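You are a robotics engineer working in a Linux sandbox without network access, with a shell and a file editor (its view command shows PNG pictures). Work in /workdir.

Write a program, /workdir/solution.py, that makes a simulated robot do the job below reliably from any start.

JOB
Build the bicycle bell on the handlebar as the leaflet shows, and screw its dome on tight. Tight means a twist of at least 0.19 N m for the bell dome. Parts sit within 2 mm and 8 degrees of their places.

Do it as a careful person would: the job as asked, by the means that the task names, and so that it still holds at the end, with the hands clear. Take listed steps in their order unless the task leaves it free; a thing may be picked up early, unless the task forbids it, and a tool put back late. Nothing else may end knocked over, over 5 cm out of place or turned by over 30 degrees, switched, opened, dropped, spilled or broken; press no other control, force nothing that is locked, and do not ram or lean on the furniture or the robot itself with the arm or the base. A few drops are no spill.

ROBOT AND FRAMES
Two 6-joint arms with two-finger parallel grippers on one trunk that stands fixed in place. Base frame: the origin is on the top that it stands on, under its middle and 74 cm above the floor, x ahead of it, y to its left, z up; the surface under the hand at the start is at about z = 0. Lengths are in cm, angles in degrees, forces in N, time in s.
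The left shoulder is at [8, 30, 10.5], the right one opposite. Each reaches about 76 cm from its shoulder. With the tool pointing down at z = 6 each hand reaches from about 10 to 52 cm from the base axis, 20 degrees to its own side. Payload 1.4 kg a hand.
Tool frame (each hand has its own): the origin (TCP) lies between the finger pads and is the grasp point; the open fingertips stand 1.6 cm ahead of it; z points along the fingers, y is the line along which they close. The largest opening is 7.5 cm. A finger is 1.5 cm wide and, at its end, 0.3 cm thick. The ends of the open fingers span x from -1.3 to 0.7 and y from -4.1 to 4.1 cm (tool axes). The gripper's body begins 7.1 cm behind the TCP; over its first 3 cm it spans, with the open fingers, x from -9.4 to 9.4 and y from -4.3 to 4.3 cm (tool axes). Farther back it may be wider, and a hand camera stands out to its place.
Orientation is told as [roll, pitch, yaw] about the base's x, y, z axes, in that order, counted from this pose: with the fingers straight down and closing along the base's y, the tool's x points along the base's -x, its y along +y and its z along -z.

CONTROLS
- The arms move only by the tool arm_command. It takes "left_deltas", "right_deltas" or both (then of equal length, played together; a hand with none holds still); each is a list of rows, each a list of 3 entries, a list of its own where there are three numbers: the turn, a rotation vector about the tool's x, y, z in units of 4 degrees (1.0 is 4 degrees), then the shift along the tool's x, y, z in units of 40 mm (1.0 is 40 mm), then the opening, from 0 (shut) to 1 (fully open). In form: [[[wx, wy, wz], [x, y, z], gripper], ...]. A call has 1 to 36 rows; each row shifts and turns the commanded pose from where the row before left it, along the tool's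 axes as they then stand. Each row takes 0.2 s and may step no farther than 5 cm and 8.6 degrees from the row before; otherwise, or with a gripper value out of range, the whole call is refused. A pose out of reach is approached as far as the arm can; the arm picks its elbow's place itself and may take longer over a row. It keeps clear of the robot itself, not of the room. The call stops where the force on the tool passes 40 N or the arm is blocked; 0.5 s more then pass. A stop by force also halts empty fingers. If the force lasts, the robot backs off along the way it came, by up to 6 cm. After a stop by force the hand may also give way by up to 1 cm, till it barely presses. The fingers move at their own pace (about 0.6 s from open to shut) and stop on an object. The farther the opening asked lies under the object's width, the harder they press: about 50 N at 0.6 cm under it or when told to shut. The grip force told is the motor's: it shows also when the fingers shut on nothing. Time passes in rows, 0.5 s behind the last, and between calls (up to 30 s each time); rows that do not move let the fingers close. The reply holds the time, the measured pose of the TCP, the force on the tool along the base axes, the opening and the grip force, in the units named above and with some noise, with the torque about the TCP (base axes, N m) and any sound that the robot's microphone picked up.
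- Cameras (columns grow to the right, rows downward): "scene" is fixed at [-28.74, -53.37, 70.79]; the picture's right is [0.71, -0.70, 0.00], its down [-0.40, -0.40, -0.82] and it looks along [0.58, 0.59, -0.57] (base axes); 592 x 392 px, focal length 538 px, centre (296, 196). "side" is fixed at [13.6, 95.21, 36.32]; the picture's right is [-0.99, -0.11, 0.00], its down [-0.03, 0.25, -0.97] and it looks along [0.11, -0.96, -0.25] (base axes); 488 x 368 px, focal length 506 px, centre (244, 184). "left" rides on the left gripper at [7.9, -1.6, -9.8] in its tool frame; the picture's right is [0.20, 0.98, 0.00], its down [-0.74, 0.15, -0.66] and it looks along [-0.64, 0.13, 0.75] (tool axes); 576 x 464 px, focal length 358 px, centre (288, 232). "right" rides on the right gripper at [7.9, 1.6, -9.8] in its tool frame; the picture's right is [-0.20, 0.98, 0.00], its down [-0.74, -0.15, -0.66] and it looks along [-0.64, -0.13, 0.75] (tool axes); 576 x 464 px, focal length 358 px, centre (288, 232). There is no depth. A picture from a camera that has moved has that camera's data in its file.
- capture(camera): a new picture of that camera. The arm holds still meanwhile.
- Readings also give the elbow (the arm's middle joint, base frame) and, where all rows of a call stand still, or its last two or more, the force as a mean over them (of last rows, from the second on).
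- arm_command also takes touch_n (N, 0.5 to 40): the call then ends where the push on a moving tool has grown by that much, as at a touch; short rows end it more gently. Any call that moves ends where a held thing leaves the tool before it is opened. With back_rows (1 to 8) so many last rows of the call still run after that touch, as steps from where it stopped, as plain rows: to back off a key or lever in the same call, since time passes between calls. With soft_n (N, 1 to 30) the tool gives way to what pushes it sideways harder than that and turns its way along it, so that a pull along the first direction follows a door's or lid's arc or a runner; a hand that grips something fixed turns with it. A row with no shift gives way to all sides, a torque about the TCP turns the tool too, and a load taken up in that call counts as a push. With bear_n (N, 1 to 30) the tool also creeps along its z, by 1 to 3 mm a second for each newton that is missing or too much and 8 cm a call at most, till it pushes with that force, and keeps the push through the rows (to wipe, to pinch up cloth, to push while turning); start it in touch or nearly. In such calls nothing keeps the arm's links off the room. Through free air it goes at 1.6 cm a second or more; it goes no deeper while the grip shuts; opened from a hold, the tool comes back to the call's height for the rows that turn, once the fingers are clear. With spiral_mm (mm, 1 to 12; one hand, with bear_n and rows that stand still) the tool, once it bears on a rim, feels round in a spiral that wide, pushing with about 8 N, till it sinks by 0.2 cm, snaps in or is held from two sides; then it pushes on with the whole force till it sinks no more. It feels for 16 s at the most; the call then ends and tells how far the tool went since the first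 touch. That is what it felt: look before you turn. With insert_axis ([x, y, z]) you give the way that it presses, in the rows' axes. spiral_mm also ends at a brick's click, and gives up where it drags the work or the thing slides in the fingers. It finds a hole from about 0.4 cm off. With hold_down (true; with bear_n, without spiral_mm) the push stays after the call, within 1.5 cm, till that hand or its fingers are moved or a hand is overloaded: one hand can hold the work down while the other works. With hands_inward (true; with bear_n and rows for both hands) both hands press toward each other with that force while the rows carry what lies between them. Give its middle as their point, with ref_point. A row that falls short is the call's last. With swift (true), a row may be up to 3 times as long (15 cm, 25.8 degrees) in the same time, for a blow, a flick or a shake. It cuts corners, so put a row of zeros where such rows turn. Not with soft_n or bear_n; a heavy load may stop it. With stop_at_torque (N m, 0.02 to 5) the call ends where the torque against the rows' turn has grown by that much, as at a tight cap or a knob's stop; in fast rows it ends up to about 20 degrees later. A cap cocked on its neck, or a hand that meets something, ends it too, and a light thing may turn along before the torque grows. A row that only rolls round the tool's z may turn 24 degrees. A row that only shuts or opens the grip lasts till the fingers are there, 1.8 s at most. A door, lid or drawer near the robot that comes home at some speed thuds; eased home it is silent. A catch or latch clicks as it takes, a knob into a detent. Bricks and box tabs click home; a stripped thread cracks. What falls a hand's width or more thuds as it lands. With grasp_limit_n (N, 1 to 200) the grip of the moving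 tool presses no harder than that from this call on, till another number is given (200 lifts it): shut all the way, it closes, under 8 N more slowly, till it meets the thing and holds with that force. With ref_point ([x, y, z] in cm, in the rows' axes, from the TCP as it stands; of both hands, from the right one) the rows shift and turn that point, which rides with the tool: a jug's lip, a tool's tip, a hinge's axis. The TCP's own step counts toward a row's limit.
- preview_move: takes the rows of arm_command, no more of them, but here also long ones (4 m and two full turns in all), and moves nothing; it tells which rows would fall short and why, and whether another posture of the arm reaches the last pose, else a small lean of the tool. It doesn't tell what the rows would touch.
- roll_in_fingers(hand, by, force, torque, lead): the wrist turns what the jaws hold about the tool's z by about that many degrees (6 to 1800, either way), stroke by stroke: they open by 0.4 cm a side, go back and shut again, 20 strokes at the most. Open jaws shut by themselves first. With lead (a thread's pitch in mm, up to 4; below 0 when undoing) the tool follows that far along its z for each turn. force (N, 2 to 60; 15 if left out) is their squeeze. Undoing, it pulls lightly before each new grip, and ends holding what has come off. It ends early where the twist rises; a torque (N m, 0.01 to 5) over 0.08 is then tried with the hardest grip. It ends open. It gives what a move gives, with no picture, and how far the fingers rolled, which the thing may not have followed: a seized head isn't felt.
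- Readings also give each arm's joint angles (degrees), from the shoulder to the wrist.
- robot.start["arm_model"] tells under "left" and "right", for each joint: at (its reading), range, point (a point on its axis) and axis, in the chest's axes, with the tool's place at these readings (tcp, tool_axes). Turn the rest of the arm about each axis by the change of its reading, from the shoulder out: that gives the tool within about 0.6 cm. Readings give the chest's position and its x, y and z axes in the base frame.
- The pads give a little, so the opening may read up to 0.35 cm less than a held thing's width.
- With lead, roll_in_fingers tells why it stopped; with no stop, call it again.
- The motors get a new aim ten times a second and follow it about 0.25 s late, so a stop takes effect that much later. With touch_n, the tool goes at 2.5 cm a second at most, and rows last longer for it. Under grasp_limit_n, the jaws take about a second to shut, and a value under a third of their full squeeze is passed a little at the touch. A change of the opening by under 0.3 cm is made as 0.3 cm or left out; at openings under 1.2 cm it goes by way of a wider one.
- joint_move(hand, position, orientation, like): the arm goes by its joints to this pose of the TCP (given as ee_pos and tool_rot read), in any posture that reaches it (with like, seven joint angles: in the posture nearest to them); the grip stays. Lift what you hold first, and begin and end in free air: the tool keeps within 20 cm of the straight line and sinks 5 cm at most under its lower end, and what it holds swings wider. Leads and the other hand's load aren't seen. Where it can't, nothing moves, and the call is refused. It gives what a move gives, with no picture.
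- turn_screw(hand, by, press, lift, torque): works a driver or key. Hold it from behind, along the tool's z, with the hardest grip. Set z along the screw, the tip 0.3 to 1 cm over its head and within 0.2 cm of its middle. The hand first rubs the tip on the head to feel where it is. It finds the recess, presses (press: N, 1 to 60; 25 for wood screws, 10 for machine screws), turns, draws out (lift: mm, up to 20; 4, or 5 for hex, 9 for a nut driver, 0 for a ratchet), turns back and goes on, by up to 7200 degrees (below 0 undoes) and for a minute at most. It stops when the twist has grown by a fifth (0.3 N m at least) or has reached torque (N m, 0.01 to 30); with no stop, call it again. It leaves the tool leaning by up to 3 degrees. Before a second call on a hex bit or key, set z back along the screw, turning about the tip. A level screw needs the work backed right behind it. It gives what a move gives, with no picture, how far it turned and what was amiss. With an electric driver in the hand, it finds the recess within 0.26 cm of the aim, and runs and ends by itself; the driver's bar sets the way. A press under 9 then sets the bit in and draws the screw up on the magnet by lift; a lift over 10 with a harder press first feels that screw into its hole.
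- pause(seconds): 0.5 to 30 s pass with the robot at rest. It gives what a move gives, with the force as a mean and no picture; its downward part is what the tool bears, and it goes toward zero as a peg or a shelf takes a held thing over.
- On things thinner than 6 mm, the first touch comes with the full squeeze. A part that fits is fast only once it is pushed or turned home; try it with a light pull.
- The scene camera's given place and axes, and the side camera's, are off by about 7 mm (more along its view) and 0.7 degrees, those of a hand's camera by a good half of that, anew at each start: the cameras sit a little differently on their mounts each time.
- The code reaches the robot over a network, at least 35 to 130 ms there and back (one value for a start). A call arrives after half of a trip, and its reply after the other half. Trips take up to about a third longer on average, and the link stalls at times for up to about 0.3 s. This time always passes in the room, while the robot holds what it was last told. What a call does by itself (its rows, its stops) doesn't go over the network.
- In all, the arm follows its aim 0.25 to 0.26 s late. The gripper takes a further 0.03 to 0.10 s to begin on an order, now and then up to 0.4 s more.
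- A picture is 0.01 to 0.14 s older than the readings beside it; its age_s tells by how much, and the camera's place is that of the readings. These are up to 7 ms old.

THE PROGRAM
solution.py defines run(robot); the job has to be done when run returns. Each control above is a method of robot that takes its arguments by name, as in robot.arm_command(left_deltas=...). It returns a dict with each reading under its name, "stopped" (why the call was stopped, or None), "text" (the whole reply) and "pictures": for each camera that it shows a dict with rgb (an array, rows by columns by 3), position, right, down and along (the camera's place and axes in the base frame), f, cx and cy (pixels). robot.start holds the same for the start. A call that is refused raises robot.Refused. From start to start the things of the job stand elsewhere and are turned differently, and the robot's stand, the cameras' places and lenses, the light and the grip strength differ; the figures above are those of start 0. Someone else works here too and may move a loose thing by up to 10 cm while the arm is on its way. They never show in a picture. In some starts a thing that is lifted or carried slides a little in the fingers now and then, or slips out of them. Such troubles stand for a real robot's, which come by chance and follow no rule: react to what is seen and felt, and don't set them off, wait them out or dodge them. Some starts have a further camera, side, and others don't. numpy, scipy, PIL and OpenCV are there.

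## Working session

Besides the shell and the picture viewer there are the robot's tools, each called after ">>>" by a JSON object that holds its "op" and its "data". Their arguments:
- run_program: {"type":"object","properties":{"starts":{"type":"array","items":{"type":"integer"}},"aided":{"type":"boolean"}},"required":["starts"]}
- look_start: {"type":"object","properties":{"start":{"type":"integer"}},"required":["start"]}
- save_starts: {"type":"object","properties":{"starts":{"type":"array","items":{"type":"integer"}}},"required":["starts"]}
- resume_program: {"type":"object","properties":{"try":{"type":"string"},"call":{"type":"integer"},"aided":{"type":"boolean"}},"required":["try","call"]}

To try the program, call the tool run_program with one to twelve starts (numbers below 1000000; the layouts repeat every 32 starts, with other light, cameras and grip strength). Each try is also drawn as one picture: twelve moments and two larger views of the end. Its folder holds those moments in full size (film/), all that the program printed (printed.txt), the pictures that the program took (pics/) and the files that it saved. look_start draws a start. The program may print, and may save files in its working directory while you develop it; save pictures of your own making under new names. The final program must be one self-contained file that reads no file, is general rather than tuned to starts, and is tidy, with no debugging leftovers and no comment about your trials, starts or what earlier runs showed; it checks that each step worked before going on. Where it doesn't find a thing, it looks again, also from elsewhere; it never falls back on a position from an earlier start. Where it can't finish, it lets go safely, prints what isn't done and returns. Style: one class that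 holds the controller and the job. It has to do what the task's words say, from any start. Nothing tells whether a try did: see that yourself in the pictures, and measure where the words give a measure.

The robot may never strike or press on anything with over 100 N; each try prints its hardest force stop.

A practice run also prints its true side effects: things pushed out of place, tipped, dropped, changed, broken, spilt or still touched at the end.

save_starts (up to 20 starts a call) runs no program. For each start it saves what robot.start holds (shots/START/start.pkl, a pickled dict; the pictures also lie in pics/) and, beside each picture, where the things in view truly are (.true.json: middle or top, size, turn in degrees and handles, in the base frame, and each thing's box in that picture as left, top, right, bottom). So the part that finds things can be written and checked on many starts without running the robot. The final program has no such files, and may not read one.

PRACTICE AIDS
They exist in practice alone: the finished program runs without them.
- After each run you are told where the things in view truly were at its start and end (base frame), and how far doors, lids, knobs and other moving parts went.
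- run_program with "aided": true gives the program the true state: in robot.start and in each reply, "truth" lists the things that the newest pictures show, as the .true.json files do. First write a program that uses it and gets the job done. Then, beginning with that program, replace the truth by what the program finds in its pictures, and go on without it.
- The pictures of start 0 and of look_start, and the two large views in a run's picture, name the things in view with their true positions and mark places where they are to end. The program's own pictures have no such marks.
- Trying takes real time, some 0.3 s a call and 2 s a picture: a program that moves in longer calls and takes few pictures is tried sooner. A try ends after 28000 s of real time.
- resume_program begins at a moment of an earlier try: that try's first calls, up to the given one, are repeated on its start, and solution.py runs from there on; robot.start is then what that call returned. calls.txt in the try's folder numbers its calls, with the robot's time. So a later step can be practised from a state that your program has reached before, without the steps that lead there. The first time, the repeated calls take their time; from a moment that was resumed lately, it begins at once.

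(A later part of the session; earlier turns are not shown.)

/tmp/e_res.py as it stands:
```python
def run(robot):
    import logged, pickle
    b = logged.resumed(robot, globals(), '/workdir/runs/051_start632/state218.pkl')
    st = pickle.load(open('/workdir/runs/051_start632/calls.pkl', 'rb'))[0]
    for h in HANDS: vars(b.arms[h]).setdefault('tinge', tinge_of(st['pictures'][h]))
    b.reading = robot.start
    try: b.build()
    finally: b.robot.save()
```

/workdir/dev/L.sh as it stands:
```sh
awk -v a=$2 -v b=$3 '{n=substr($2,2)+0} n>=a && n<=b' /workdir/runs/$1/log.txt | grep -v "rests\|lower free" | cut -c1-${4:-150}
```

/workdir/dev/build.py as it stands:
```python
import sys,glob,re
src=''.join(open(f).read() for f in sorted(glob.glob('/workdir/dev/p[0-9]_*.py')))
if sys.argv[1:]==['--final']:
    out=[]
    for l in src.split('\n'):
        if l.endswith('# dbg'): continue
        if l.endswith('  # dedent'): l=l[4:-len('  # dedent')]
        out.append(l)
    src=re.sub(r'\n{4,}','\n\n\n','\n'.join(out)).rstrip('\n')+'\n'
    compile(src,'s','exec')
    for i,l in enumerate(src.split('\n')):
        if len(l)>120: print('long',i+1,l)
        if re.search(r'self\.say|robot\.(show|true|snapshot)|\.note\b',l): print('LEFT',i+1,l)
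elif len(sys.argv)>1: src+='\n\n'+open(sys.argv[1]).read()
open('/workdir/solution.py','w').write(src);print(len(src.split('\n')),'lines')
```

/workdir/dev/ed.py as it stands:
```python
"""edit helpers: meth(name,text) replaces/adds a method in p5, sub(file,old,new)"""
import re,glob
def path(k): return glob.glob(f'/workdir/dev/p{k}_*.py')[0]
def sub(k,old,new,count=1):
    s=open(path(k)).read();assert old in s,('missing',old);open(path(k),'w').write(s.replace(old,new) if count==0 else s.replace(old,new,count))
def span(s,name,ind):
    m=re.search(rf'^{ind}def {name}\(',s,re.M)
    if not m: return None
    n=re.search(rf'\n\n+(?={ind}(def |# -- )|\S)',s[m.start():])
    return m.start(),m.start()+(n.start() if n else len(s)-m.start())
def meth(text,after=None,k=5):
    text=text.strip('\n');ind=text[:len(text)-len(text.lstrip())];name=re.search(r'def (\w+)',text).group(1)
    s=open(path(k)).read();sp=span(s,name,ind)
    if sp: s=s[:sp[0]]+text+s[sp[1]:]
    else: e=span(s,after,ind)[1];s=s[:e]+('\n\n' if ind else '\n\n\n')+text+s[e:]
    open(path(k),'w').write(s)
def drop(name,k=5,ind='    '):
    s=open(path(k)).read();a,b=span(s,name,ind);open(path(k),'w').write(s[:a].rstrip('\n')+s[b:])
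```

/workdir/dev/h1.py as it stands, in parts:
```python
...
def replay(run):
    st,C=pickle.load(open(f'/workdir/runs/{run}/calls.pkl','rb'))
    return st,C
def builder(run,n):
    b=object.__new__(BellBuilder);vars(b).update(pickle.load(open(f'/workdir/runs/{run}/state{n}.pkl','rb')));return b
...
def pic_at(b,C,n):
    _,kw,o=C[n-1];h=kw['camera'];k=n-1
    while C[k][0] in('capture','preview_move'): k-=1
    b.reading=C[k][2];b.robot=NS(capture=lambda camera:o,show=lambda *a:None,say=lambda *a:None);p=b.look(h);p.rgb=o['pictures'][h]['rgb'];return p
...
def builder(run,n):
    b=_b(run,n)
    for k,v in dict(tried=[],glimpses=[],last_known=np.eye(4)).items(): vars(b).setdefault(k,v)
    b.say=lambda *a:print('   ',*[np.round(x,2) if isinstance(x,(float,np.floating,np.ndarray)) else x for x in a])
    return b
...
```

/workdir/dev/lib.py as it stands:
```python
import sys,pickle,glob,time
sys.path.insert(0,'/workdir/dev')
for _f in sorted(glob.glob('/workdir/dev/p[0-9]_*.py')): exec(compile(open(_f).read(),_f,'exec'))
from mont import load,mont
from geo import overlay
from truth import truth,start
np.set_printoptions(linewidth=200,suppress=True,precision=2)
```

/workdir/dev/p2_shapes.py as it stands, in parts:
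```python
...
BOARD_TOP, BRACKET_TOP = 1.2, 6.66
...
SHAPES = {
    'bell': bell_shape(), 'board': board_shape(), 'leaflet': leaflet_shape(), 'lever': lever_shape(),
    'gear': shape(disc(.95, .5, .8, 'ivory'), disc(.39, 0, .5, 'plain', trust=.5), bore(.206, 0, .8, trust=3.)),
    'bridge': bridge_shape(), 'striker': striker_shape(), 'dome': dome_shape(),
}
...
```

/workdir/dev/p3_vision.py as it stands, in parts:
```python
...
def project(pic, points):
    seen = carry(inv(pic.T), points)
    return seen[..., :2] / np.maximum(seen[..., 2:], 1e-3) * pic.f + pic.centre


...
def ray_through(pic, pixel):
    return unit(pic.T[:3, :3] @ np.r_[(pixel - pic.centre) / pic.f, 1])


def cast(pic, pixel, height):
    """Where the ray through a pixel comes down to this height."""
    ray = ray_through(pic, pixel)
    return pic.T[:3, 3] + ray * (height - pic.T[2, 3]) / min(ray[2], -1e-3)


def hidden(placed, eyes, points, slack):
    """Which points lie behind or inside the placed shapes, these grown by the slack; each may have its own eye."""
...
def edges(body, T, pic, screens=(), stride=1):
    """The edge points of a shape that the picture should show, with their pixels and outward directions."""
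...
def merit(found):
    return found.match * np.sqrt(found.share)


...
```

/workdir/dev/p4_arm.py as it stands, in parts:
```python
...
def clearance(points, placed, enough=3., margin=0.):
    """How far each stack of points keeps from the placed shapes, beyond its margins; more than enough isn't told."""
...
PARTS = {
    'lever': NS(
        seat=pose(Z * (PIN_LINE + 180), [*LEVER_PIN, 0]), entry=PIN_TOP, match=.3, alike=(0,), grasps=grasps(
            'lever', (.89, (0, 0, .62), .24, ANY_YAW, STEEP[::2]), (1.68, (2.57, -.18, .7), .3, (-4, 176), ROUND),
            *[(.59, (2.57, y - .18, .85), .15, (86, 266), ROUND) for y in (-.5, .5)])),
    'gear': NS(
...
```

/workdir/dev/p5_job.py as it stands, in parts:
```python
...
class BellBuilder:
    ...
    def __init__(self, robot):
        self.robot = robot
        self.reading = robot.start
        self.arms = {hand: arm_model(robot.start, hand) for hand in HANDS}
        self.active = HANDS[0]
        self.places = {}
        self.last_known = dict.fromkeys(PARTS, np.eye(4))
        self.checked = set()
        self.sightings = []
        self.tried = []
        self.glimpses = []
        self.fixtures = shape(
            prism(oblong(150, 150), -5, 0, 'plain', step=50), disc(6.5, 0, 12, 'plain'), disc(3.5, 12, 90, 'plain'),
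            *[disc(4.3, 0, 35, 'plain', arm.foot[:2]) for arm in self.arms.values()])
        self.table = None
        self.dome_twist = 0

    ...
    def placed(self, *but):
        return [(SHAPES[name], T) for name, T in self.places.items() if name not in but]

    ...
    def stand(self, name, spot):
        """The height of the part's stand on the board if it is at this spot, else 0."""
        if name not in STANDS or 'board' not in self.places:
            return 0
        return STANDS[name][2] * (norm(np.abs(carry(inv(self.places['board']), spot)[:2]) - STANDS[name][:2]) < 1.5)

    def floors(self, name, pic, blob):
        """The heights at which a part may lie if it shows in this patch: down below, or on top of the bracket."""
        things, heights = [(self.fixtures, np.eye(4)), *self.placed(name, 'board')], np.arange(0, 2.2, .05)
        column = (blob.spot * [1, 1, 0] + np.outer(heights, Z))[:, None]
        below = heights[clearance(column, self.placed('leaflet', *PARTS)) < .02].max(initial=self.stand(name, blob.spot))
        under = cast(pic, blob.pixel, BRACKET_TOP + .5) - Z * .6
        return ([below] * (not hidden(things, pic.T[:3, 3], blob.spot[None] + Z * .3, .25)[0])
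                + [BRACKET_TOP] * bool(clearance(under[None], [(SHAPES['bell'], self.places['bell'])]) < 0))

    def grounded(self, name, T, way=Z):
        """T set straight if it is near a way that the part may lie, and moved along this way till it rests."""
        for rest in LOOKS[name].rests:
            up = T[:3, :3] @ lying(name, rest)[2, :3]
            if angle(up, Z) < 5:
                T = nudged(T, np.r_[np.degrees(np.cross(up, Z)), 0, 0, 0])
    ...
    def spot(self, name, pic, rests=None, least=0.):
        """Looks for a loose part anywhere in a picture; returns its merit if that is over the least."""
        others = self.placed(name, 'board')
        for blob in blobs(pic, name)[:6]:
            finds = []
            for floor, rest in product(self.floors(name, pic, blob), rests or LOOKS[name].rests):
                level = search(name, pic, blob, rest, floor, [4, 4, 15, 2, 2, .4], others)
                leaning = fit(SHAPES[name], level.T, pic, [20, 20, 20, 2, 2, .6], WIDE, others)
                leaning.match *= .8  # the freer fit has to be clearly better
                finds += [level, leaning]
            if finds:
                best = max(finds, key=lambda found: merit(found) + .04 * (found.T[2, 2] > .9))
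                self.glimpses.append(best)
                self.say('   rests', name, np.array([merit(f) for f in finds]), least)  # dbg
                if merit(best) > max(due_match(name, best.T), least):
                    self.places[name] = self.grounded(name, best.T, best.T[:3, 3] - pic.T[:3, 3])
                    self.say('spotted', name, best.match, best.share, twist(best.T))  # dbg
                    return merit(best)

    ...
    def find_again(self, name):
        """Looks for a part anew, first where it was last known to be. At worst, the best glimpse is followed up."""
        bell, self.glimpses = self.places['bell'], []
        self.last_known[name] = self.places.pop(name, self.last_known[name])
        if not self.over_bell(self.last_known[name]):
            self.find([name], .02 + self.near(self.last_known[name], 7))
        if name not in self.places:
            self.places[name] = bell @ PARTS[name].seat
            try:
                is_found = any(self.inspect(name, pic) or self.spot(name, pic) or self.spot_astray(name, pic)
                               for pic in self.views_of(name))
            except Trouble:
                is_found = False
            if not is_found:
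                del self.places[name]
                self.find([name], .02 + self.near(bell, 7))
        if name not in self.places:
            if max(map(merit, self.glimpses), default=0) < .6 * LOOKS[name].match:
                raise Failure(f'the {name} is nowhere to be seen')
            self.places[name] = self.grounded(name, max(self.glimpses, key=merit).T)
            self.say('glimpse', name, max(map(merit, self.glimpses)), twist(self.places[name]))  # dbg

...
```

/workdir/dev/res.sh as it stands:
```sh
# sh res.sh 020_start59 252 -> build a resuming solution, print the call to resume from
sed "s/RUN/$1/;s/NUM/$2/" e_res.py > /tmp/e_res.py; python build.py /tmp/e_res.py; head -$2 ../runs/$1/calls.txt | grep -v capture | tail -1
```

View /tmp/a.png

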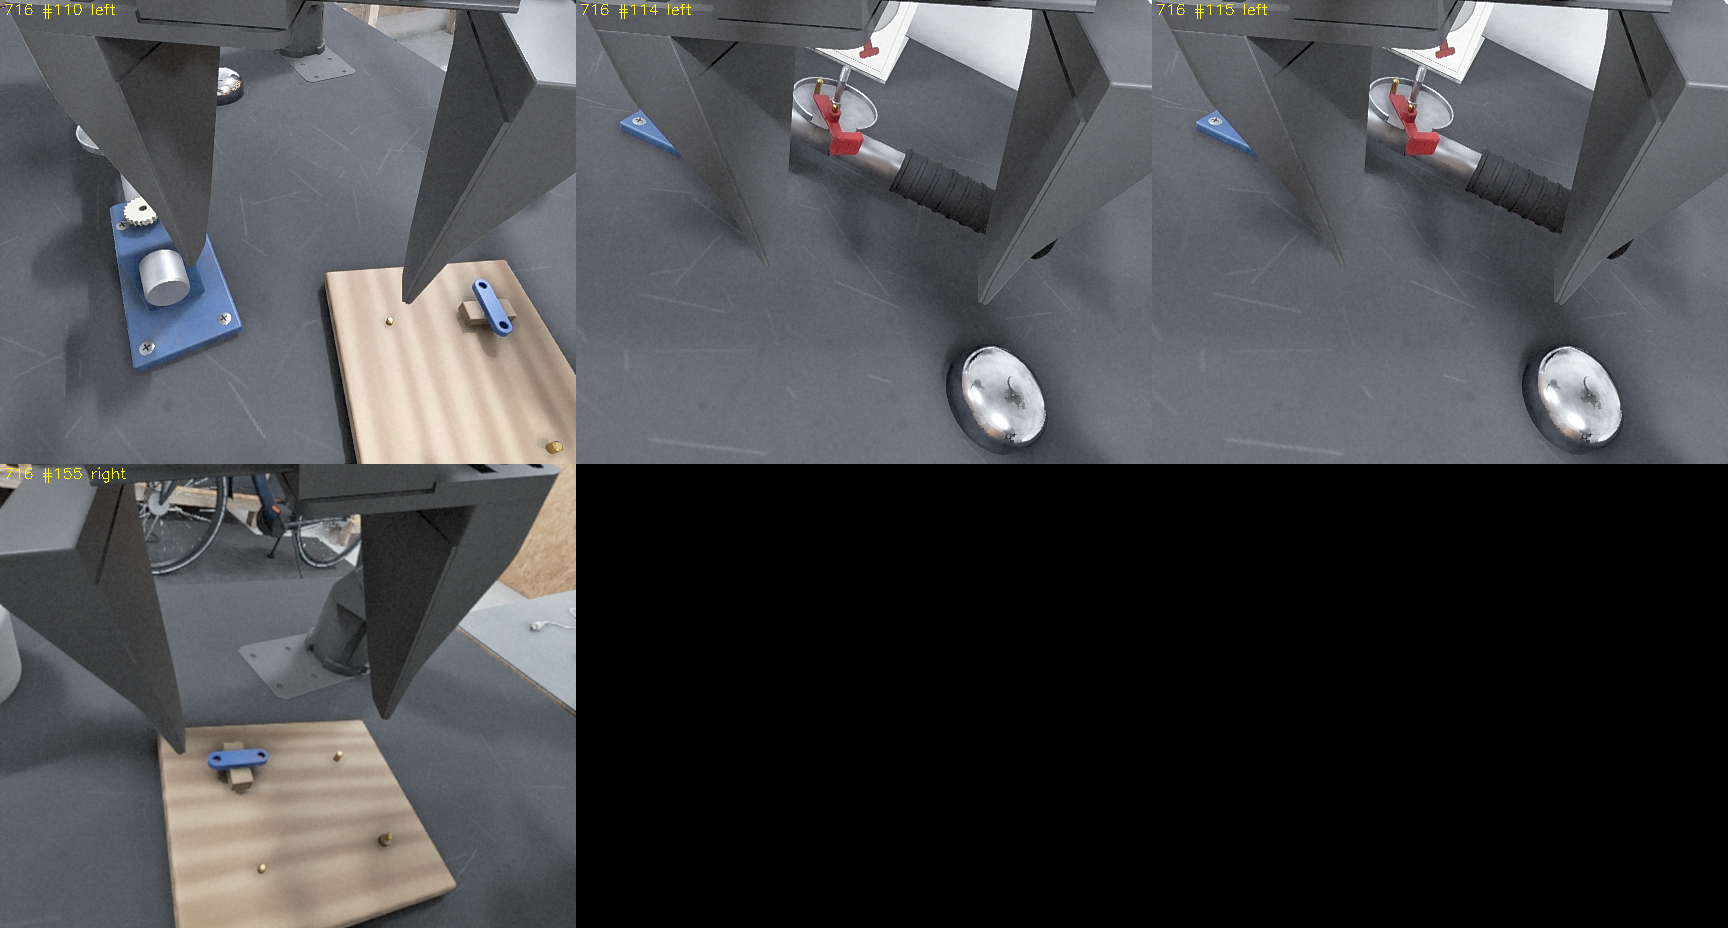

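```bash
cd /workdir/dev; python build.py >/dev/null; cat > g41.py <<'E'
from h1 import *
run='054_start716'
st,C=replay(run)
caps=[i+1 for i,c in enumerate(C) if c[0]=='capture' and 103<i<175]
print(caps)
for n in caps:
    b=builder(run,104); b.say=lambda *a:None; b.places.pop('gear',None); b.glimpses=[]
    pic=pic_at(b,C,n); m=b.spot('gear',pic)
    print(n,m and round(m,2), b.places['gear'][:3,3].round(1) if m else '', m and round(b.places['gear'][2,2],2), [(round(merit(g),2),g.T[:3,3].round(1).tolist()) for g in b.glimpses if merit(g)>.3])
E
python g41.py; sh L.sh 054_start716 100 170 150 | head -60
```

```text
[106, 108, 110, 112, 114, 115, 117, 121, 123, 125, 127, 129, 131, 133, 135, 137, 139, 141, 144, 146, 148, 150, 153, 155, 156, 158, 165]
106 None  None []
108 None  None []
110 0.59 [30.4  2.3  6.7] 1.0 [(np.float64(0.59), [30.4, 2.4, 6.7])]
112 None  None []
114 0.65 [45.2  0.2  0.3] 0.74 [(np.float64(0.65), [45.2, 0.2, 0.2])]
115 0.53 [45.1  0.2  0.3] 0.74 [(np.float64(0.53), [45.3, 0.2, 0.2])]
117 None  None []
121 None  None [(np.float64(0.34), [32.0, 7.4, 1.4])]
123 None  None []
125 None  None []
127 None  None [(np.float64(0.32), [27.7, 7.2, 1.8])]
129 None  None []
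131 None  None []
133 None  None []
135 None  None []
137 None  None []
139 None  None []
141 None  None []
144 None  None []
146 None  None []
148 None  None []
150 None  None []
153 None  None []
155 0.73 [-11.3  21.4   0.3] 0.74 [(np.float64(0.73), [-11.3, 21.4, 0.2])]
156 0.7 [-11.9  22.4   0.3] 0.74 [(np.float64(0.7), [-12.0, 22.5, 0.2])]
158 None  None []
165 None  None []
 160.5 #103 TEST DROP gear [30.34  2.23 10.57]
 160.5 #103 TROUBLE test drop
 166.8 #106 anchor board 0.99 0.32 [-0.    0.    0.23  0.13 -0.16  0.  ]
 166.8 #106 anchor bell 0.63 0.86 [ 0.01 -0.   -0.33 -0.22  0.01  0.19]
 172.5 #108 anchor bell 0.62 0.6 [ 0.01  0.01  0.19 -0.1  -0.34 -0.23]
 175.6 #110 anchor bell 0.57 0.33 [ 0.    0.02  0.08 -0.04 -0.08  0.07]
 181.0 #112 anchor bell 0.59 0.53 [-0.02 -0.04  0.21 -0.13 -0.23  0.17]
 185.8 #114 anchor bell 0.59 0.62 [-0.01 -0.    1.2   0.02  0.06  0.14]
 185.8 #114 spotted gear 0.68 0.81 [ 10.88  55.98 148.55  44.98  -0.24   0.24]
 185.8 #114 == check lever
 185.8 #115 anchor bell 0.64 0.59 [-0.33 -0.09 -0.38 -0.2  -0.05  0.1 ]
 185.8 #115 inspect lever 0.78 0.89 [ 2.82 -5.97 -1.28 -0.    0.    0.09] 0.79
 185.8 #115 == advance gear
 185.8 #115 plan gear left stop 1 total 1.42 efforts 0.88 0.54 pick [ -25.41  -17.05 -110.07   45.27    0.61    1.9 ] put [-8.42 14.49 59.9  30.72 -4.
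 197.1 #117 hover gear [ 0.01  0.01 -1.14 -0.04 -0.05 -0.06 -0.17 -0.13] 1.0 [-0.02  0.    0.72 -0.39  0.97 -0.01]
 197.1 #117 TROUBLE the gear is no longer where it was
 207.1 #123 anchor bell 0.55 0.37 [ 0.   -0.01 -0.03 -0.03 -0.19 -0.01]
 212.4 #125 anchor bell 0.62 0.05 [-0.   -0.   -0.07 -0.41 -0.56  0.04]
 215.3 #127 anchor bell 0.57 0.92 [ 0.01  0.02  0.28 -0.12 -0.28 -0.04]
 221.4 #129 anchor bell 0.57 0.07 [ 0.   -0.    0.6   0.39 -0.35 -0.05]
 237.6 #135 anchor bell 0.59 0.18 [ 0.01 -0.01 -0.36  0.02 -0.18 -0.1 ]
 245.1 #137 anchor board 0.98 0.54 [ 0.01 -0.01  0.39  0.24  0.16 -0.1 ]
 250.9 #139 anchor bell 0.0 0.0 [0. 0. 0. 0. 0. 0.]
 257.9 #141 anchor bell 0.45 0.33 [ 0.01  0.01  0.54  0.15 -0.09 -0.33]
 268.6 #146 anchor bell 0.43 0.18 [ 0.02 -0.01 -0.21  0.25 -0.06 -0.02]
 277.7 #150 tight route [0.8  0.8  0.8  0.8  0.8  7.88 0.8  0.8  0.8  0.8  0.8  7.88]
 288.1 #153 tight route [0.74 0.74 0.74 0.75 0.75 1.17 0.74 0.74 0.74 0.75 0.75 1.17]
 291.6 #155 anchor board 0.83 0.71 [0.04 0.03 0.52 0.23 0.34 0.43]
 291.6 #155 spotted gear 0.7 1.0 [ 39.43 -22.46 -54.24 -11.31  21.95   0.2 ]
 291.6 #155 == check lever
 291.6 #156 anchor bell 0.0 0.0 [0. 0. 0. 0. 0. 0.]
 299.5 #158 anchor bell 0.6 0.96 [ 0.03 -0.17 -0.22  0.16 -0.09 -0.05]
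 299.5 #158 inspect lever 0.73 0.95 [ 1.35 -4.68 -1.39 -0.02 -0.    0.15] 0.74
 299.5 #158 == advance gear
 299.5 #158 plan gear left stop 1 total 1.47 efforts 0.92 0.55 pick [  33.28    9.73 -144.15  -12.05   21.32    1.85] put [-12.52 -12.58 -89.06  30.51
 305.9 #159 tight route [20.54 20.38 19.82 21.39 20.45 13.3  21.54 21.54 21.54 19.94 20.13 20.43]
 305.9 #159 bent 149 1.24 106
 328.8 #161 SHORT 15 69 [ 67.9 -12.9  96.3  87.7  87.7 -14.2]
 329.6 #162 SHORT 2 54 [ 67.9 -12.9  96.3  87.7  87.4 -14.7]
 341.3 #165 hover gear [ 0.    0.    0.08  0.07 -0.01 -0.   -0.   -0.  ] 1.0 [ 0.    0.    0.16  0.16 -0.02 -0.  ]
 341.3 #165 TROUBLE the gear is no longer where it was
 345.0 #167 tight route [20.77 20.77 20.7  20.16 18.38 16.3  20.02 20.02 20.02 20.04 20.25 19.93]
 345.0 #167 bent 20 0.59 67
 356.0 #169 SHORT 2 30 [106.7 -26.  107.4  87.5  88.8 -42.3]
 356.8 #170 SHORT 2 28 [103.7 -27.1 108.7  87.6  88.9 -44.4]
```

```bash
cd /workdir/dev; cat p3_vision.py; grep -n "LOOKS" -A14 p2_shapes.py | head -60
```

```text
# --------------------------------------------------------------------------------------------- vision

HORIZON_DIP = .1  # how far under the level a mirror shows the far edge of the table


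def ramp(value, low, high):
    return np.clip((value - low) / (high - low), 0, 1)


def tinge_of(shot):
    """A camera's colour cast, from the darker half of a picture, where the grey table and fingers are."""
    pixels = shot['rgb'].reshape(-1, 3)
    light = pixels.mean(1)
    grey = pixels[light <= np.median(light)].mean(0)
    return grey / grey.mean()


def picture(shot, tinge=1):
    """A picture made ready for fitting: its tone, how much each pixel looks like each paint, and its camera."""
    rgb = (shot['rgb'] / tinge).astype(np.float32)
    r, g, b = np.moveaxis(cv2.GaussianBlur(rgb, (0, 0), .8), 2, 0)
    light = (r + g + b) / 3 + 10
    warm = ramp((r - b) / light, .14, .3)
    red = ramp((r - np.maximum(g, b)) / light, .4, .75)
    blue = ramp((b - np.maximum(r, g)) / light, .17, .36)
    bright = ramp(np.minimum(r, b), 70, 120)
    yellow = (np.minimum(r, g) - b) / light
    brass = ramp(cv2.morphologyEx(yellow.clip(np.median(yellow)), cv2.MORPH_TOPHAT, np.ones((27, 27))), .08, .24)
    tints = [0 * r, red, blue, brass, warm * (1 - red), (1 - warm) * (1 - blue) * bright, bright]
    T = pose(shift=shot['position'])
    T[:3, :3] = Rotation.from_matrix(np.transpose([shot['right'], shot['down'], shot['along']])).as_matrix()
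    return NS(tone=cv2.GaussianBlur(np.sqrt(rgb + 4), (0, 0), .6), tints=np.array(tints), T=T, f=shot['f'],
              glare=ramp(light, 190, 230), centre=np.array([shot['cx'], shot['cy']]) - .5,
              size=np.array(rgb.shape[1::-1]), screens=[])


def project(pic, points):
    seen = carry(inv(pic.T), points)
    return seen[..., :2] / np.maximum(seen[..., 2:], 1e-3) * pic.f + pic.centre


def framed(pic, pixels, border=3):
    return ((pixels > border) & (pixels < pic.size - 1 - border)).all(-1)


def ray_through(pic, pixel):
    return unit(pic.T[:3, :3] @ np.r_[(pixel - pic.centre) / pic.f, 1])


def cast(pic, pixel, height):
    """Where the ray through a pixel comes down to this height."""
    ray = ray_through(pic, pixel)
    return pic.T[:3, 3] + ray * (height - pic.T[2, 3]) / min(ray[2], -1e-3)


def hidden(placed, eyes, points, slack):
    """Which points lie behind or inside the placed shapes, these grown by the slack; each may have its own eye."""
    out = np.zeros(len(points), bool)
    for body, T in placed:
        back = inv(T)
        ends = carry(back, eyes), carry(back, points)
        for solid in body.solids:
            a, b = np.broadcast_arrays(*(end @ solid.normals.T - solid.offsets - slack for end in ends))
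            near = ~((a > 0) & (b > 0)).any(1)
            a, b = a[near], b[near]
            cross = a / np.where(a == b, 1e-9, a - b)
            out[near] |= np.where(a > 0, cross, 0).max(1) < np.where(b > 0, cross, 1).min(1)
    return out


def uncovered(pic):
    """Which pixels show something else than the camera's own hand."""
    pixels = np.mgrid[2:pic.size[1]:4, 2:pic.size[0]:4][::-1]
    far = carry(pic.T, 20 * np.c_[(pixels.reshape(2, -1).T - pic.centre) / pic.f, np.ones(pixels[0].size)])
    free = ~hidden(pic.screens, pic.T[:3, 3], far, .15).reshape(pixels.shape[1:])
    return cv2.resize(free.astype(np.uint8), tuple(pic.size), interpolation=cv2.INTER_NEAREST)


def edges(body, T, pic, screens=(), stride=1):
    """The edge points of a shape that the picture should show, with their pixels and outward directions."""
    eye = carry(inv(T), pic.T[:3, 3])
    rays, faces = unit(eye - body.points), np.array([body.face_a, body.face_b])
    facing = (faces * rays).sum(2)
    front, skyward = facing > 0, 2 * facing * (faces @ T[2, :3]) > rays @ T[2, :3] - HORIZON_DIP
    outline = (front[0] != front[1]) & ~body.hole
    horizon = (skyward[0] != skyward[1]) & body.mirror & front.all(0)
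    k = np.flatnonzero((outline | horizon | body.crease & front.any(0)) & (body.trust > 0))[::stride]
    k = k[~hidden([(body, np.eye(4))], eye, body.points[k], -.012)]
    points = carry(T, body.points[k])
    pixels = project(pic, points)
    run = project(pic, carry(T, body.points[k] + body.runs[k])) - pixels
    normals = unit(run[:, ::-1] * [1, -1])
    outward = project(pic, carry(T, body.points[k] + .01 * (body.face_a[k] + body.face_b[k]))) - pixels
    normals *= np.where((normals * outward).sum(1, keepdims=True) < 0, -1, 1)
    weight = np.minimum(norm(run, axis=1), 6) * body.trust[k] * np.where(outline | horizon | body.hole, 1, .4)[k]
    paint = np.where(horizon, PAINTS.index('ivory'), body.paint * outline)[k]
    shown = framed(pic, pixels) & ~hidden([*pic.screens, *screens], pic.T[:3, 3], points, .06)
    return NS(points=points[shown], pixels=pixels[shown], normals=normals[shown], weight=weight[shown],
              paint=paint[shown], share=weight[shown].sum() / max(weight.sum(), 1e-9))


def tint_at(pic, paint, pixels, glare=0.):
    """How much these pixels look like a paint; glare, which may hide any paint, counts for this much."""
    column, row = np.moveaxis(np.clip(np.rint(pixels).astype(int), 0, pic.size - 1), -1, 0)
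    return np.maximum(pic.tints[paint, row, column], glare * pic.glare[row, column])


def tone_at(pic, pixels):
    return cv2.remap(pic.tone, pixels.astype(np.float32), None, cv2.INTER_LINEAR, borderMode=cv2.BORDER_REPLICATE)


def probe(pic, edge, reach):
    """How far outward of each edge point the likeliest edge of the picture lies, and how clear it is."""
    steps = np.arange(-reach - .5, reach + .51, .25)
    line = edge.pixels[:, None] + steps[:, None] * edge.normals[:, None]
    aside = edge.normals[:, None, ::-1] * [.7, -.7]
    profile = (tone_at(pic, line - aside) + tone_at(pic, line) + tone_at(pic, line + aside)) / 3
    slope, steps, line = norm(profile[:, 4:] - profile[:, :-4], axis=2), steps[2:-2], line[:, 2:-2]
    peak = np.pad((slope[:, 1:-1] >= slope[:, 2:]) & (slope[:, 1:-1] > slope[:, :-2]), ((0, 0), (1, 1)))
    across, paint = 2 * edge.normals[:, None], edge.paint[:, None]
    parting = tint_at(pic, paint, line - across, .4) - tint_at(pic, paint, line + across)
    fitting = np.where(paint > 0, .25 + ramp(parting, 0, .5), 1)
    merit = peak * np.minimum(slope, 2) * fitting * np.exp(-.5 * (steps / (.7 * reach)) ** 2)
    i, j = np.arange(len(merit)), merit.argmax(1).clip(2, len(steps) - 3)
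    before, top, after = slope[i, j - 2], slope[i, j], slope[i, j + 2]
    between = np.clip(.25 * (before - after) / np.minimum(before - 2 * top + after, -1e-6), -.25, .25)
    return steps[j] + between, np.minimum(top, 1) ** 2 * np.minimum(fitting[i, j], 1) * (merit.max(1) > .05)


def fit(body, T, pic, spread, reaches=(4, 3, 2, 1.5), screens=(), expected=None, axes=np.eye(3)):
    """The pose near T whose edges lie on the picture's.

    spread tells how far it may be turned and shifted from the expected pose, along the given axes.
    """
    expected, axes = T if expected is None else expected, np.kron(np.eye(2), axes)
    stiffness = axes / np.square(spread) @ axes.T
    for reach in reaches:
        edge = edges(body, T, pic, screens)
        if len(edge.points) < 12:
            return NS(T=T, match=0., share=0., sureness=0 * stiffness)
        miss, clear = probe(pic, edge, reach)
        weight = edge.weight * clear / (1 + (miss / (.1 * reach ** 2 + .3)) ** 2) / max(reach, 2)
        seen = carry(inv(pic.T), edge.points)
        by_shift = (np.c_[edge.normals, -(edge.normals * seen[:, :2]).sum(1) / seen[:, 2]]
                    * pic.f / seen[:, 2:]) @ pic.T[:3, :3].T
        J = np.c_[np.radians(np.cross(edge.points - T[:3, 3], by_shift)), by_shift]
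        sureness = J.T @ (J * weight[:, None])
        step = np.linalg.solve(sureness + stiffness, J.T @ (weight * miss) + stiffness @ gap(expected, T))
        T = nudged(T, step)
    found = np.average(clear * np.exp(-(miss - J @ step) ** 2), weights=edge.weight)
    painted = (edge.paint > 0) * edge.weight
    inside = (tint_at(pic, edge.paint, edge.pixels - 2 * edge.normals, .7) @ painted + 1) / (painted.sum() + 1)
    return NS(T=T, match=found * np.sqrt(inside), share=edge.share, sureness=sureness)


def merit(found):
    return found.match * np.sqrt(found.share)


def slide(body, T, pic, span, screens=(), width=2.5):
    """Slides a shape across the picture, up to span pixels, to where its edges fall best; level, if seen from above."""
    edge = edges(body, T, pic, screens, stride=2 + len(body.points) // 1500)
    if len(edge.points) < 8:
        return 0., T
    count = int(np.ceil(span / width))
    shifts = np.mgrid[-count:count + 1, -count:count + 1].reshape(2, -1).T * width
    inner, outer = (edge.pixels + shifts[:, None] + side * width * edge.normals for side in (-1, 1))
    contrast = np.minimum(norm(tone_at(pic, inner) - tone_at(pic, outer), axis=2) / 3, 1)
    parting = tint_at(pic, edge.paint, inner) - tint_at(pic, edge.paint, outer)
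    scores = np.average(contrast + parting, axis=1, weights=edge.weight) * np.sqrt(edge.share)
    middle = edge.points.mean(0)
    sight, ray = middle - pic.T[:3, 3], ray_through(pic, project(pic, middle) + shifts[scores.argmax()])
    normal = Z if ray[2] < -.35 else sight
    return scores.max(), shifted(T, ray * (sight @ normal) / (ray @ normal) - sight)


WIDE, NARROW = (9, 7, 6, 5, 4, 3, 2, 1.5), (4, 3, 2, 1.5, 1.5)


def blobs(pic, name):
    """The patches that may belong to a thing, largest first."""
    look = LOOKS[name]
    mask = (pic.tints[PAINTS.index(look.paint)] > .5) * uncovered(pic)
    _, _, stats, middles = cv2.connectedComponentsWithStats(mask)
    found = []
    for count, pixel in zip(stats[1:, 4], middles[1:]):
        spot = cast(pic, pixel, 1.2)
        scale = pic.f / norm(spot - pic.T[:3, 3])
        if look.area[0] < count / scale ** 2 < look.area[1] and scale > 7 and norm(spot) < 70:
            found.append(NS(pixel=pixel, spot=spot, scale=scale, area=count / scale ** 2))
    return sorted(found, key=lambda blob: -blob.area)


def search(name, pic, blob, rest, floor, spread, screens=()):
    """Tries a thing at a patch in every yaw, lying in this way on a floor of this height."""
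    body, look = SHAPES[name], LOOKS[name]
    poses = pose(np.outer(range(0, 360 if rest[0] % 180 else look.yaws, 12), Z)) @ lying(name, rest, floor)
    spot, large = cast(pic, blob.pixel, carry(poses[0], look.anchor)[2]), look.span > 2
    tries = sorted((slide(body, shifted(T, spot - carry(T, look.anchor)), pic, look.span * blob.scale, screens,
                          6 if large else 2) for T in poses), key=lambda tried: -tried[0])
    reaches = (18, 13) + WIDE if large else WIDE[3:]
    return max((fit(body, T, pic, spread, reaches, screens) for _, T in tries[:3]), key=lambda found: found.match)


def locate(body, expected, pic, spread, screens=()):
    """The pose of a large thing that may show far from where it is expected."""
    starts = [(expected, WIDE), (expected, (24, 18, 13) + WIDE), (slide(body, expected, pic, 60, screens, 5)[1], WIDE)]
    return max((fit(body, T, pic, spread, reaches, screens, expected) for T, reaches in starts),
               key=lambda found: found.match)


def measure(body, pic, expected, tight, loose, screens=(), axes=np.eye(3)):
    """The pose of a thing near the expected one: within the tight spread, unless the loose one fits clearly better."""
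    starts = [(expected, NARROW), (expected, WIDE), (slide(body, expected, pic, 15, screens)[1], WIDE[2:])]
    near, free = (max((fit(body, T, pic, spread, reaches, screens, expected, axes) for T, reaches in starts),
                      key=lambda found: found.match) for spread in (tight, loose))
    near.note = free.note = np.r_[near.match, free.match, gap(free.T, near.T)]  # dbg
    return free if free.match > 1.05 * near.match + .05 else near


def camera_on_tool(pic):
    """Corrects the told place of a hand's camera by where its own fingers show in a picture."""
    view = NS(**vars(pic))
    view.T, view.screens = DOWN @ inv(pic.tool) @ pic.T, []
    starts = [slide(pic.fingers, shifted(DOWN, Z * depth), view, 24)[1] for depth in (-.4, 0, .4)]
    best = max((fit(pic.fingers, T, view, [.3, .3, .3, .5, .5, .5], WIDE) for T in starts), key=lambda f: f.match)
    return inv(best.T) @ view.T


def find_leaflet(pics, bell):
    """The leaflet's pose behind the handlebar, from where its printed face and its bright foot stand out."""
    lean = np.array([np.sin(np.radians(LEAFLET_LEAN)), 0, np.cos(np.radians(LEAFLET_LEAN))])
    foot, rises = np.outer(np.linspace(-19, 19, 8), Y), np.outer(np.linspace(3, 27, 5), lean)
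    face = np.r_[rises - 18 * Y, rises - 6 * Y, rises + 6 * Y, rises + 18 * Y]
    beside = np.r_[rises - 24 * Y, rises + 24 * Y]
    grid = np.mgrid[-30:31:2, 5:36, -20:51:2].reshape(3, -1).T
    poses = bell @ pose(np.outer(grid[:, 0], Z), np.c_[grid[:, 1:], np.full(len(grid), -TABLE_TO_FLOOR)])
    scores = np.zeros(len(poses))
    for pic in pics:
        bright, brush = pic.tints[PAINTS.index('bright')], np.ones((5, 5))
        lines = cv2.morphologyEx(pic.tone.mean(2), cv2.MORPH_BLACKHAT, brush) * cv2.dilate(bright, brush)
        printed, free = ramp(cv2.blur(lines, (31, 31)), .03, .12), uncovered(pic)
        for image, points, weight in ((bright, foot + 1.3 * lean, 2), (bright, foot - 1.5 * X, -2),
                                      (printed, face, 1), (printed, beside, -1)):
            pixels = project(pic, carry(poses, points))
            column, row = np.moveaxis(np.clip(pixels, 0, pic.size - 1).astype(int), -1, 0)
            votes = (image - .4 * (weight > 0)) * free
            scores += weight * (votes[row, column] * framed(pic, pixels)).sum(1)
    return poses[scores.argmax()]
103:LOOKS = {
104-    'bell': NS(paint='blue', area=(12, 200), anchor=(0, 8.55, -4.3), span=3, yaws=360, rests=[UPRIGHT], match=.25),
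105-    'board': NS(paint='wood', area=(50, 400), anchor=(0, 0, 1.2), span=4, yaws=180, rests=[UPRIGHT], match=.6),
106-    'lever': NS(paint='red', area=(1, 12), anchor=(.6, 0, .4), span=1, yaws=360,
107-                rests=[UPRIGHT, (90, -6), (-90, -2), (180, -12)], match=.5),
108-    'gear': NS(paint='ivory', area=(.6, 7), anchor=(0, 0, .7), span=.5, yaws=1,
109-               rests=[UPRIGHT, (42, 0), (90, 0), (180, 0)], match=.5),
110-    'bridge': NS(paint='blue', area=(.8, 7), anchor=(0, 0, .3), span=.7, yaws=180,
111-                 rests=[UPRIGHT, (90, 0)], match=.6),
112-    'striker': NS(paint='brass', area=(.02, 3), anchor=(1.52, 0, 1.3), span=.8, yaws=360,
113-                  rests=[UPRIGHT, (0, 31), (79, 0), (180, 0)], match=.45),
114-    'dome': NS(paint='ivory', area=(2, 40), anchor=(0, 0, 1.5), span=1.8, yaws=1,
115-               rests=[UPRIGHT, (180, 0)], match=.3),
116-}
117-
--
121:    return LOOKS[name].match * (.75 if name == 'striker' and T[2, 2] < -.5 else 1)
122-
123-
124-def lying(name, rest, floor=0.):
125-    """A thing's pose when it lies in this way on a floor of this height."""
126-    T = pose(Y * rest[1]) @ pose(X * rest[0])
127-    return shifted(T, Z * (floor - carry(T, SHAPES[name].corners)[:, 2].min()))
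128-
129-
130-def in_hand(body):
131-    """A shape as it looks between the fingers, which shade its ivory and fill its mirror."""
132-    paint = np.where(body.paint == PAINTS.index('ivory'), 0, body.paint)
133-    return NS(**{**vars(body), 'paint': paint, 'mirror': np.zeros_like(body.mirror)})
```

```bash
cd /workdir/dev; cat > g42.py <<'E'
from h1 import *
import cv2
run='054_start716'
st,C=replay(run); tiles=[]
for n in (110,114,155):
    b=builder(run,104); b.say=lambda *a:None; b.places.pop('gear',None); b.glimpses=[]
    pic=pic_at(b,C,n); m=b.spot('gear',pic); g=b.glimpses[-1]
    e=edges(SHAPES['gear'],g.T,pic,b.placed('gear','board'))
    u,v=project(pic,g.T[:3,3]).astype(int); K=6; R=40
    im=cv2.copyMakeBorder(pic.rgb,R,R,R,R,0)[v:v+2*R,u:u+2*R]; im=cv2.resize(im,None,fx=K,fy=K,interpolation=cv2.INTER_CUBIC)
    for p in e.pixels: cv2.circle(im,tuple(((p-[u-R,v-R]+.5)*K).astype(int).tolist()),1,(255,0,0),-1)
    tiles.append(im); print(n,u,v,g.match,g.share,norm(g.T[:3,3]-pic.T[:3,3]), b.places['dome'][:3,3].round(1), b.places['leaflet'][:3,3].round(1))
cv2.imwrite('/tmp/a.png',np.hstack(tiles)[...,::-1])
E
python g42.py
```

```text
110 428 244 0.7282742578574242 0.6553584752087858 20.929242211441796 [ 20.2 -22.3  -0. ] [52.4 14.   0. ]
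114 340 378 0.6801163954366024 0.9163898948122614 42.29339123132083 [ 20.2 -22.3  -0. ] [52.4 14.   0. ]
155 397 353 0.7289279912078527 1.0 42.83351409495615 [ 20.2 -22.3  -0. ] [52.4 14.   0. ]
```

View /tmp/a.png

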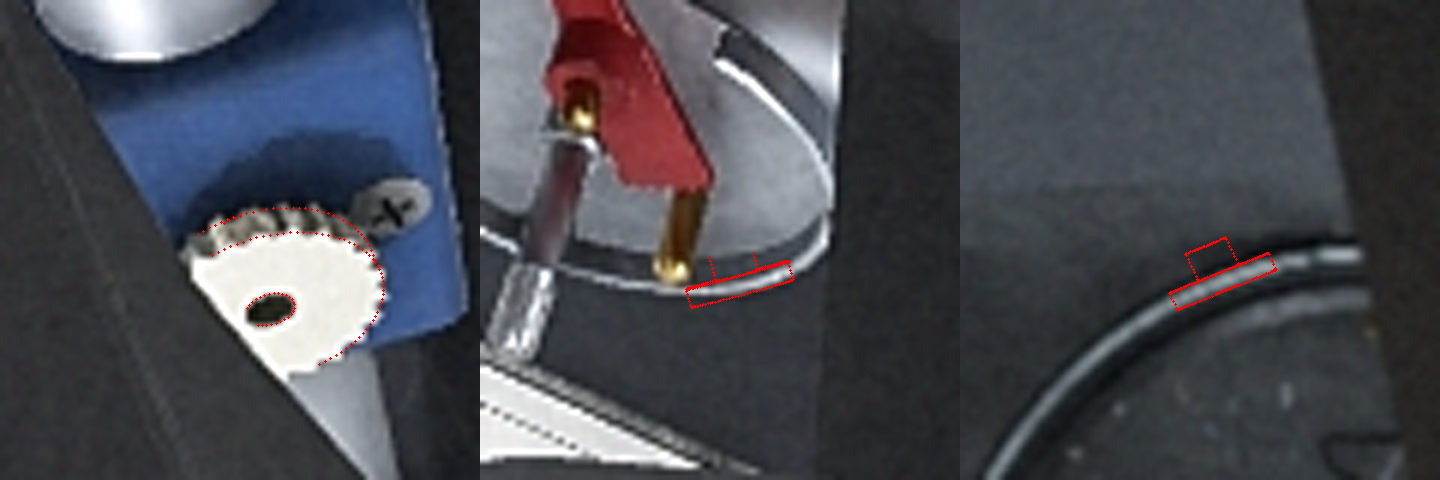

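```bash
cd /workdir/dev; cat > ed63.py <<'E'
from ed import *
sub(5, "self.last_known = dict.fromkeys(PARTS, np.eye(4))", "self.last_known = {}")
sub(5, "self.places.pop(name, self.last_known[name])", "self.places.pop(name, self.last_known.get(name, np.eye(4)))")
meth('''
    def floors(self, name, pic, blob):
        """The heights at which a part that shows in this patch may lie; a lost one may be on top of the bracket."""
        floors, heights = [], np.arange(0, 2.2, .05)
        things = [(self.fixtures, np.eye(4)), *self.placed(name, 'board')]
        if not hidden(things, pic.T[:3, 3], blob.spot[None] + Z * .3, .25)[0]:
            column = (blob.spot * [1, 1, 0] + np.outer(heights, Z))[:, None]
            is_filled = clearance(column, self.placed('leaflet', *PARTS)) < .02
            floors.append(heights[is_filled].max(initial=self.stand(name, blob.spot)))
        under = cast(pic, blob.pixel, BRACKET_TOP + .5) - Z * .6
        if name in self.last_known and clearance(under[None], [(SHAPES['bell'], self.places['bell'])]) < 0:
            floors.append(BRACKET_TOP)
        return floors
''')
sub(5, """                finds += [level, leaning]
            if finds:
""", """                finds += [level, leaning]
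            if name == 'gear':  # seen edge-on, it is like any bright line
                finds = [found for found in finds if abs(ray_through(pic, blob.pixel) @ found.T[:3, 2]) > .2]
            if finds:
""")
E
python ed63.py; python build.py >/dev/null; grep -n "def floors" p5_job.py; python g41.py | grep -v "None  None \[\]"; grep -l "gear is no longer" ../runs/0{43,47,51,53}_*/log.txt; sh res.sh 054_start716 104; cat e_res.py
```

```text
322:    def floors(self, name, pic, blob):
[106, 108, 110, 112, 114, 115, 117, 121, 123, 125, 127, 129, 131, 133, 135, 137, 139, 141, 144, 146, 148, 150, 153, 155, 156, 158, 165]
110 0.59 [30.4  2.3  6.7] 1.0 [(np.float64(0.59), [30.4, 2.4, 6.7])]
114 None  None [(np.float64(0.33), [45.5, 0.5, 0.8])]
115 None  None [(np.float64(0.32), [45.5, 0.5, 0.8])]
2070 lines
104 161.3 s arm_command
def run(robot):
    import logged, pickle
    b = logged.resumed(robot, globals(), '/workdir/runs/RUN/stateNUM.pkl')
    st = pickle.load(open('/workdir/runs/RUN/calls.pkl', 'rb'))[0]
    for h in HANDS: vars(b.arms[h]).setdefault('tinge', tinge_of(st['pictures'][h]))
    b.reading = robot.start
    try: b.build()
    finally: b.robot.save()
```

>>> {"op": "resume_program", "data": {"try": "054_start716", "call": 104, "aided": true}}

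```text
start 716: the program ran to its end; ended at 592 s after 290 calls; force stops 0; side effects: none; picture: runs/055_start716/film.png
truly, at the start (base frame, cm): thumb lever middle [41.6, 0.5, 0.7], turned 22.0 degrees; gear middle [21.8, 18.1, 2.0], turned -109.0 degrees; bridge middle [13.9, 12.9, 2.2], turned -109.0 degrees; striker middle [41.0, 25.2, 0.7], turned -160.0 degrees; bell dome middle [20.1, -22.1, 1.3], turned 126.0 degrees; bell leaflet middle [62.1, 14.8, 13.3], turned -88.0 degrees; bell parts board middle [17.7, 15.3, 1.1], turned -109.0 degrees
truly, at the end (base frame, cm): thumb lever middle [28.1, -6.8, 7.9], turned -90.0 degrees; gear middle [30.5, -4.7, 7.6], turned -99.0 degrees; bridge middle [29.5, -5.5, 8.3], turned -136.0 degrees; striker middle [30.5, -6.0, 8.4], turned -91.0 degrees; bell dome middle [30.5, -6.0, 9.1], turned -61.0 degrees; bell parts board middle [17.7, 15.3, 1.1], turned -109.0 degrees; blue plug middle [20.2, 75.0, 0.8], turned 0.0 degrees; bell leaflet middle [62.1, 14.8, 13.3], turned -88.0 degrees
The bell is built; the twist on its dome was read as 0.38 N m.
```

```bash
cd /workdir/dev; rm -f ../runs/054_*/state*.pkl; python build.py --final; python unused.py; cp ../solution.py final_056.py; df -h /workdir | tail -1; grep -n -i "dbg\|truth\|open(\|pickle\|import " ../solution.py; sed -n 1,40p ../solution.py; tail -25 ../solution.py
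```

```text
2004 lines
func __init__
/dev/vda        252G   25G   57G  31% /
6:from itertools import product, takewhile
7:from types import SimpleNamespace as NS
9:import cv2
10:import numpy as np
11:from numpy.linalg import inv, norm
12:from scipy.optimize import least_squares
13:from scipy.spatial.transform import Rotation
"""Builds the bicycle bell: lever, gear, bridge and striker go on their pins, then the dome is screwed on.

Lengths are in cm, angles in degrees, poses are 4x4 matrices in the base frame unless told otherwise.
Things are found and measured by fitting the edges of simple solid models to the hand cameras' pictures.
"""
from itertools import product, takewhile
from types import SimpleNamespace as NS

import cv2
import numpy as np
from numpy.linalg import inv, norm
from scipy.optimize import least_squares
from scipy.spatial.transform import Rotation

# ---------------------------------------------------------------------------------------------- poses

X, Y, Z = np.eye(3)


def unit(v):
    return v / np.maximum(norm(v, axis=-1, keepdims=True), 1e-12)


def pose(turn=(0, 0, 0), shift=(0, 0, 0)):
    """The pose with this rotation vector and shift; both may be stacked."""
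    turn, shift = np.broadcast_arrays(np.array(turn, float), np.array(shift, float))
    T = np.zeros(turn.shape[:-1] + (4, 4))
    T[..., :3, :3] = Rotation.from_rotvec(turn.reshape(-1, 3), degrees=True).as_matrix().reshape(turn.shape + (3,))
    T[..., :3, 3] = shift
    T[..., 3, 3] = 1
    return T


def twist(T):
    """The rotation vector and the shift of a pose, as six numbers."""
    turn = Rotation.from_matrix(T[..., :3, :3].reshape(-1, 3, 3)).as_rotvec(degrees=True)
    return np.concatenate([turn.reshape(T.shape[:-2] + (3,)), T[..., :3, 3]], -1)


def nudged(T, step):
    def withdraw(self):
        self.free_hands()
        for hand in sorted(HANDS, key=lambda hand: hand != self.active):
            self.park(hand)
        return True

    def build(self):
        try:
            for hand in HANDS:
                self.move(hand, shifted(self.tool(hand), [-10, 0, 3]), 3)
            self.persist(self.survey, 9)
            self.persist(self.proceed, 100)
            print(f'The bell is built; the twist on its dome was read as {self.dome_twist:.2f} N m.')
        except (Failure, Trouble) as failure:
            undone = [f'{"check" if name in self.assembled() else "fit"} the {name}'
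                      for name in PARTS if name not in self.checked]
            print(f'Stopped: {failure}. Still to do: {", ".join(undone)}.')
        try:
            self.persist(self.withdraw, 9)
        except Failure as failure:
            print(f'The hands are not clear: {failure}.')


def run(robot):
    BellBuilder(robot).build()
```

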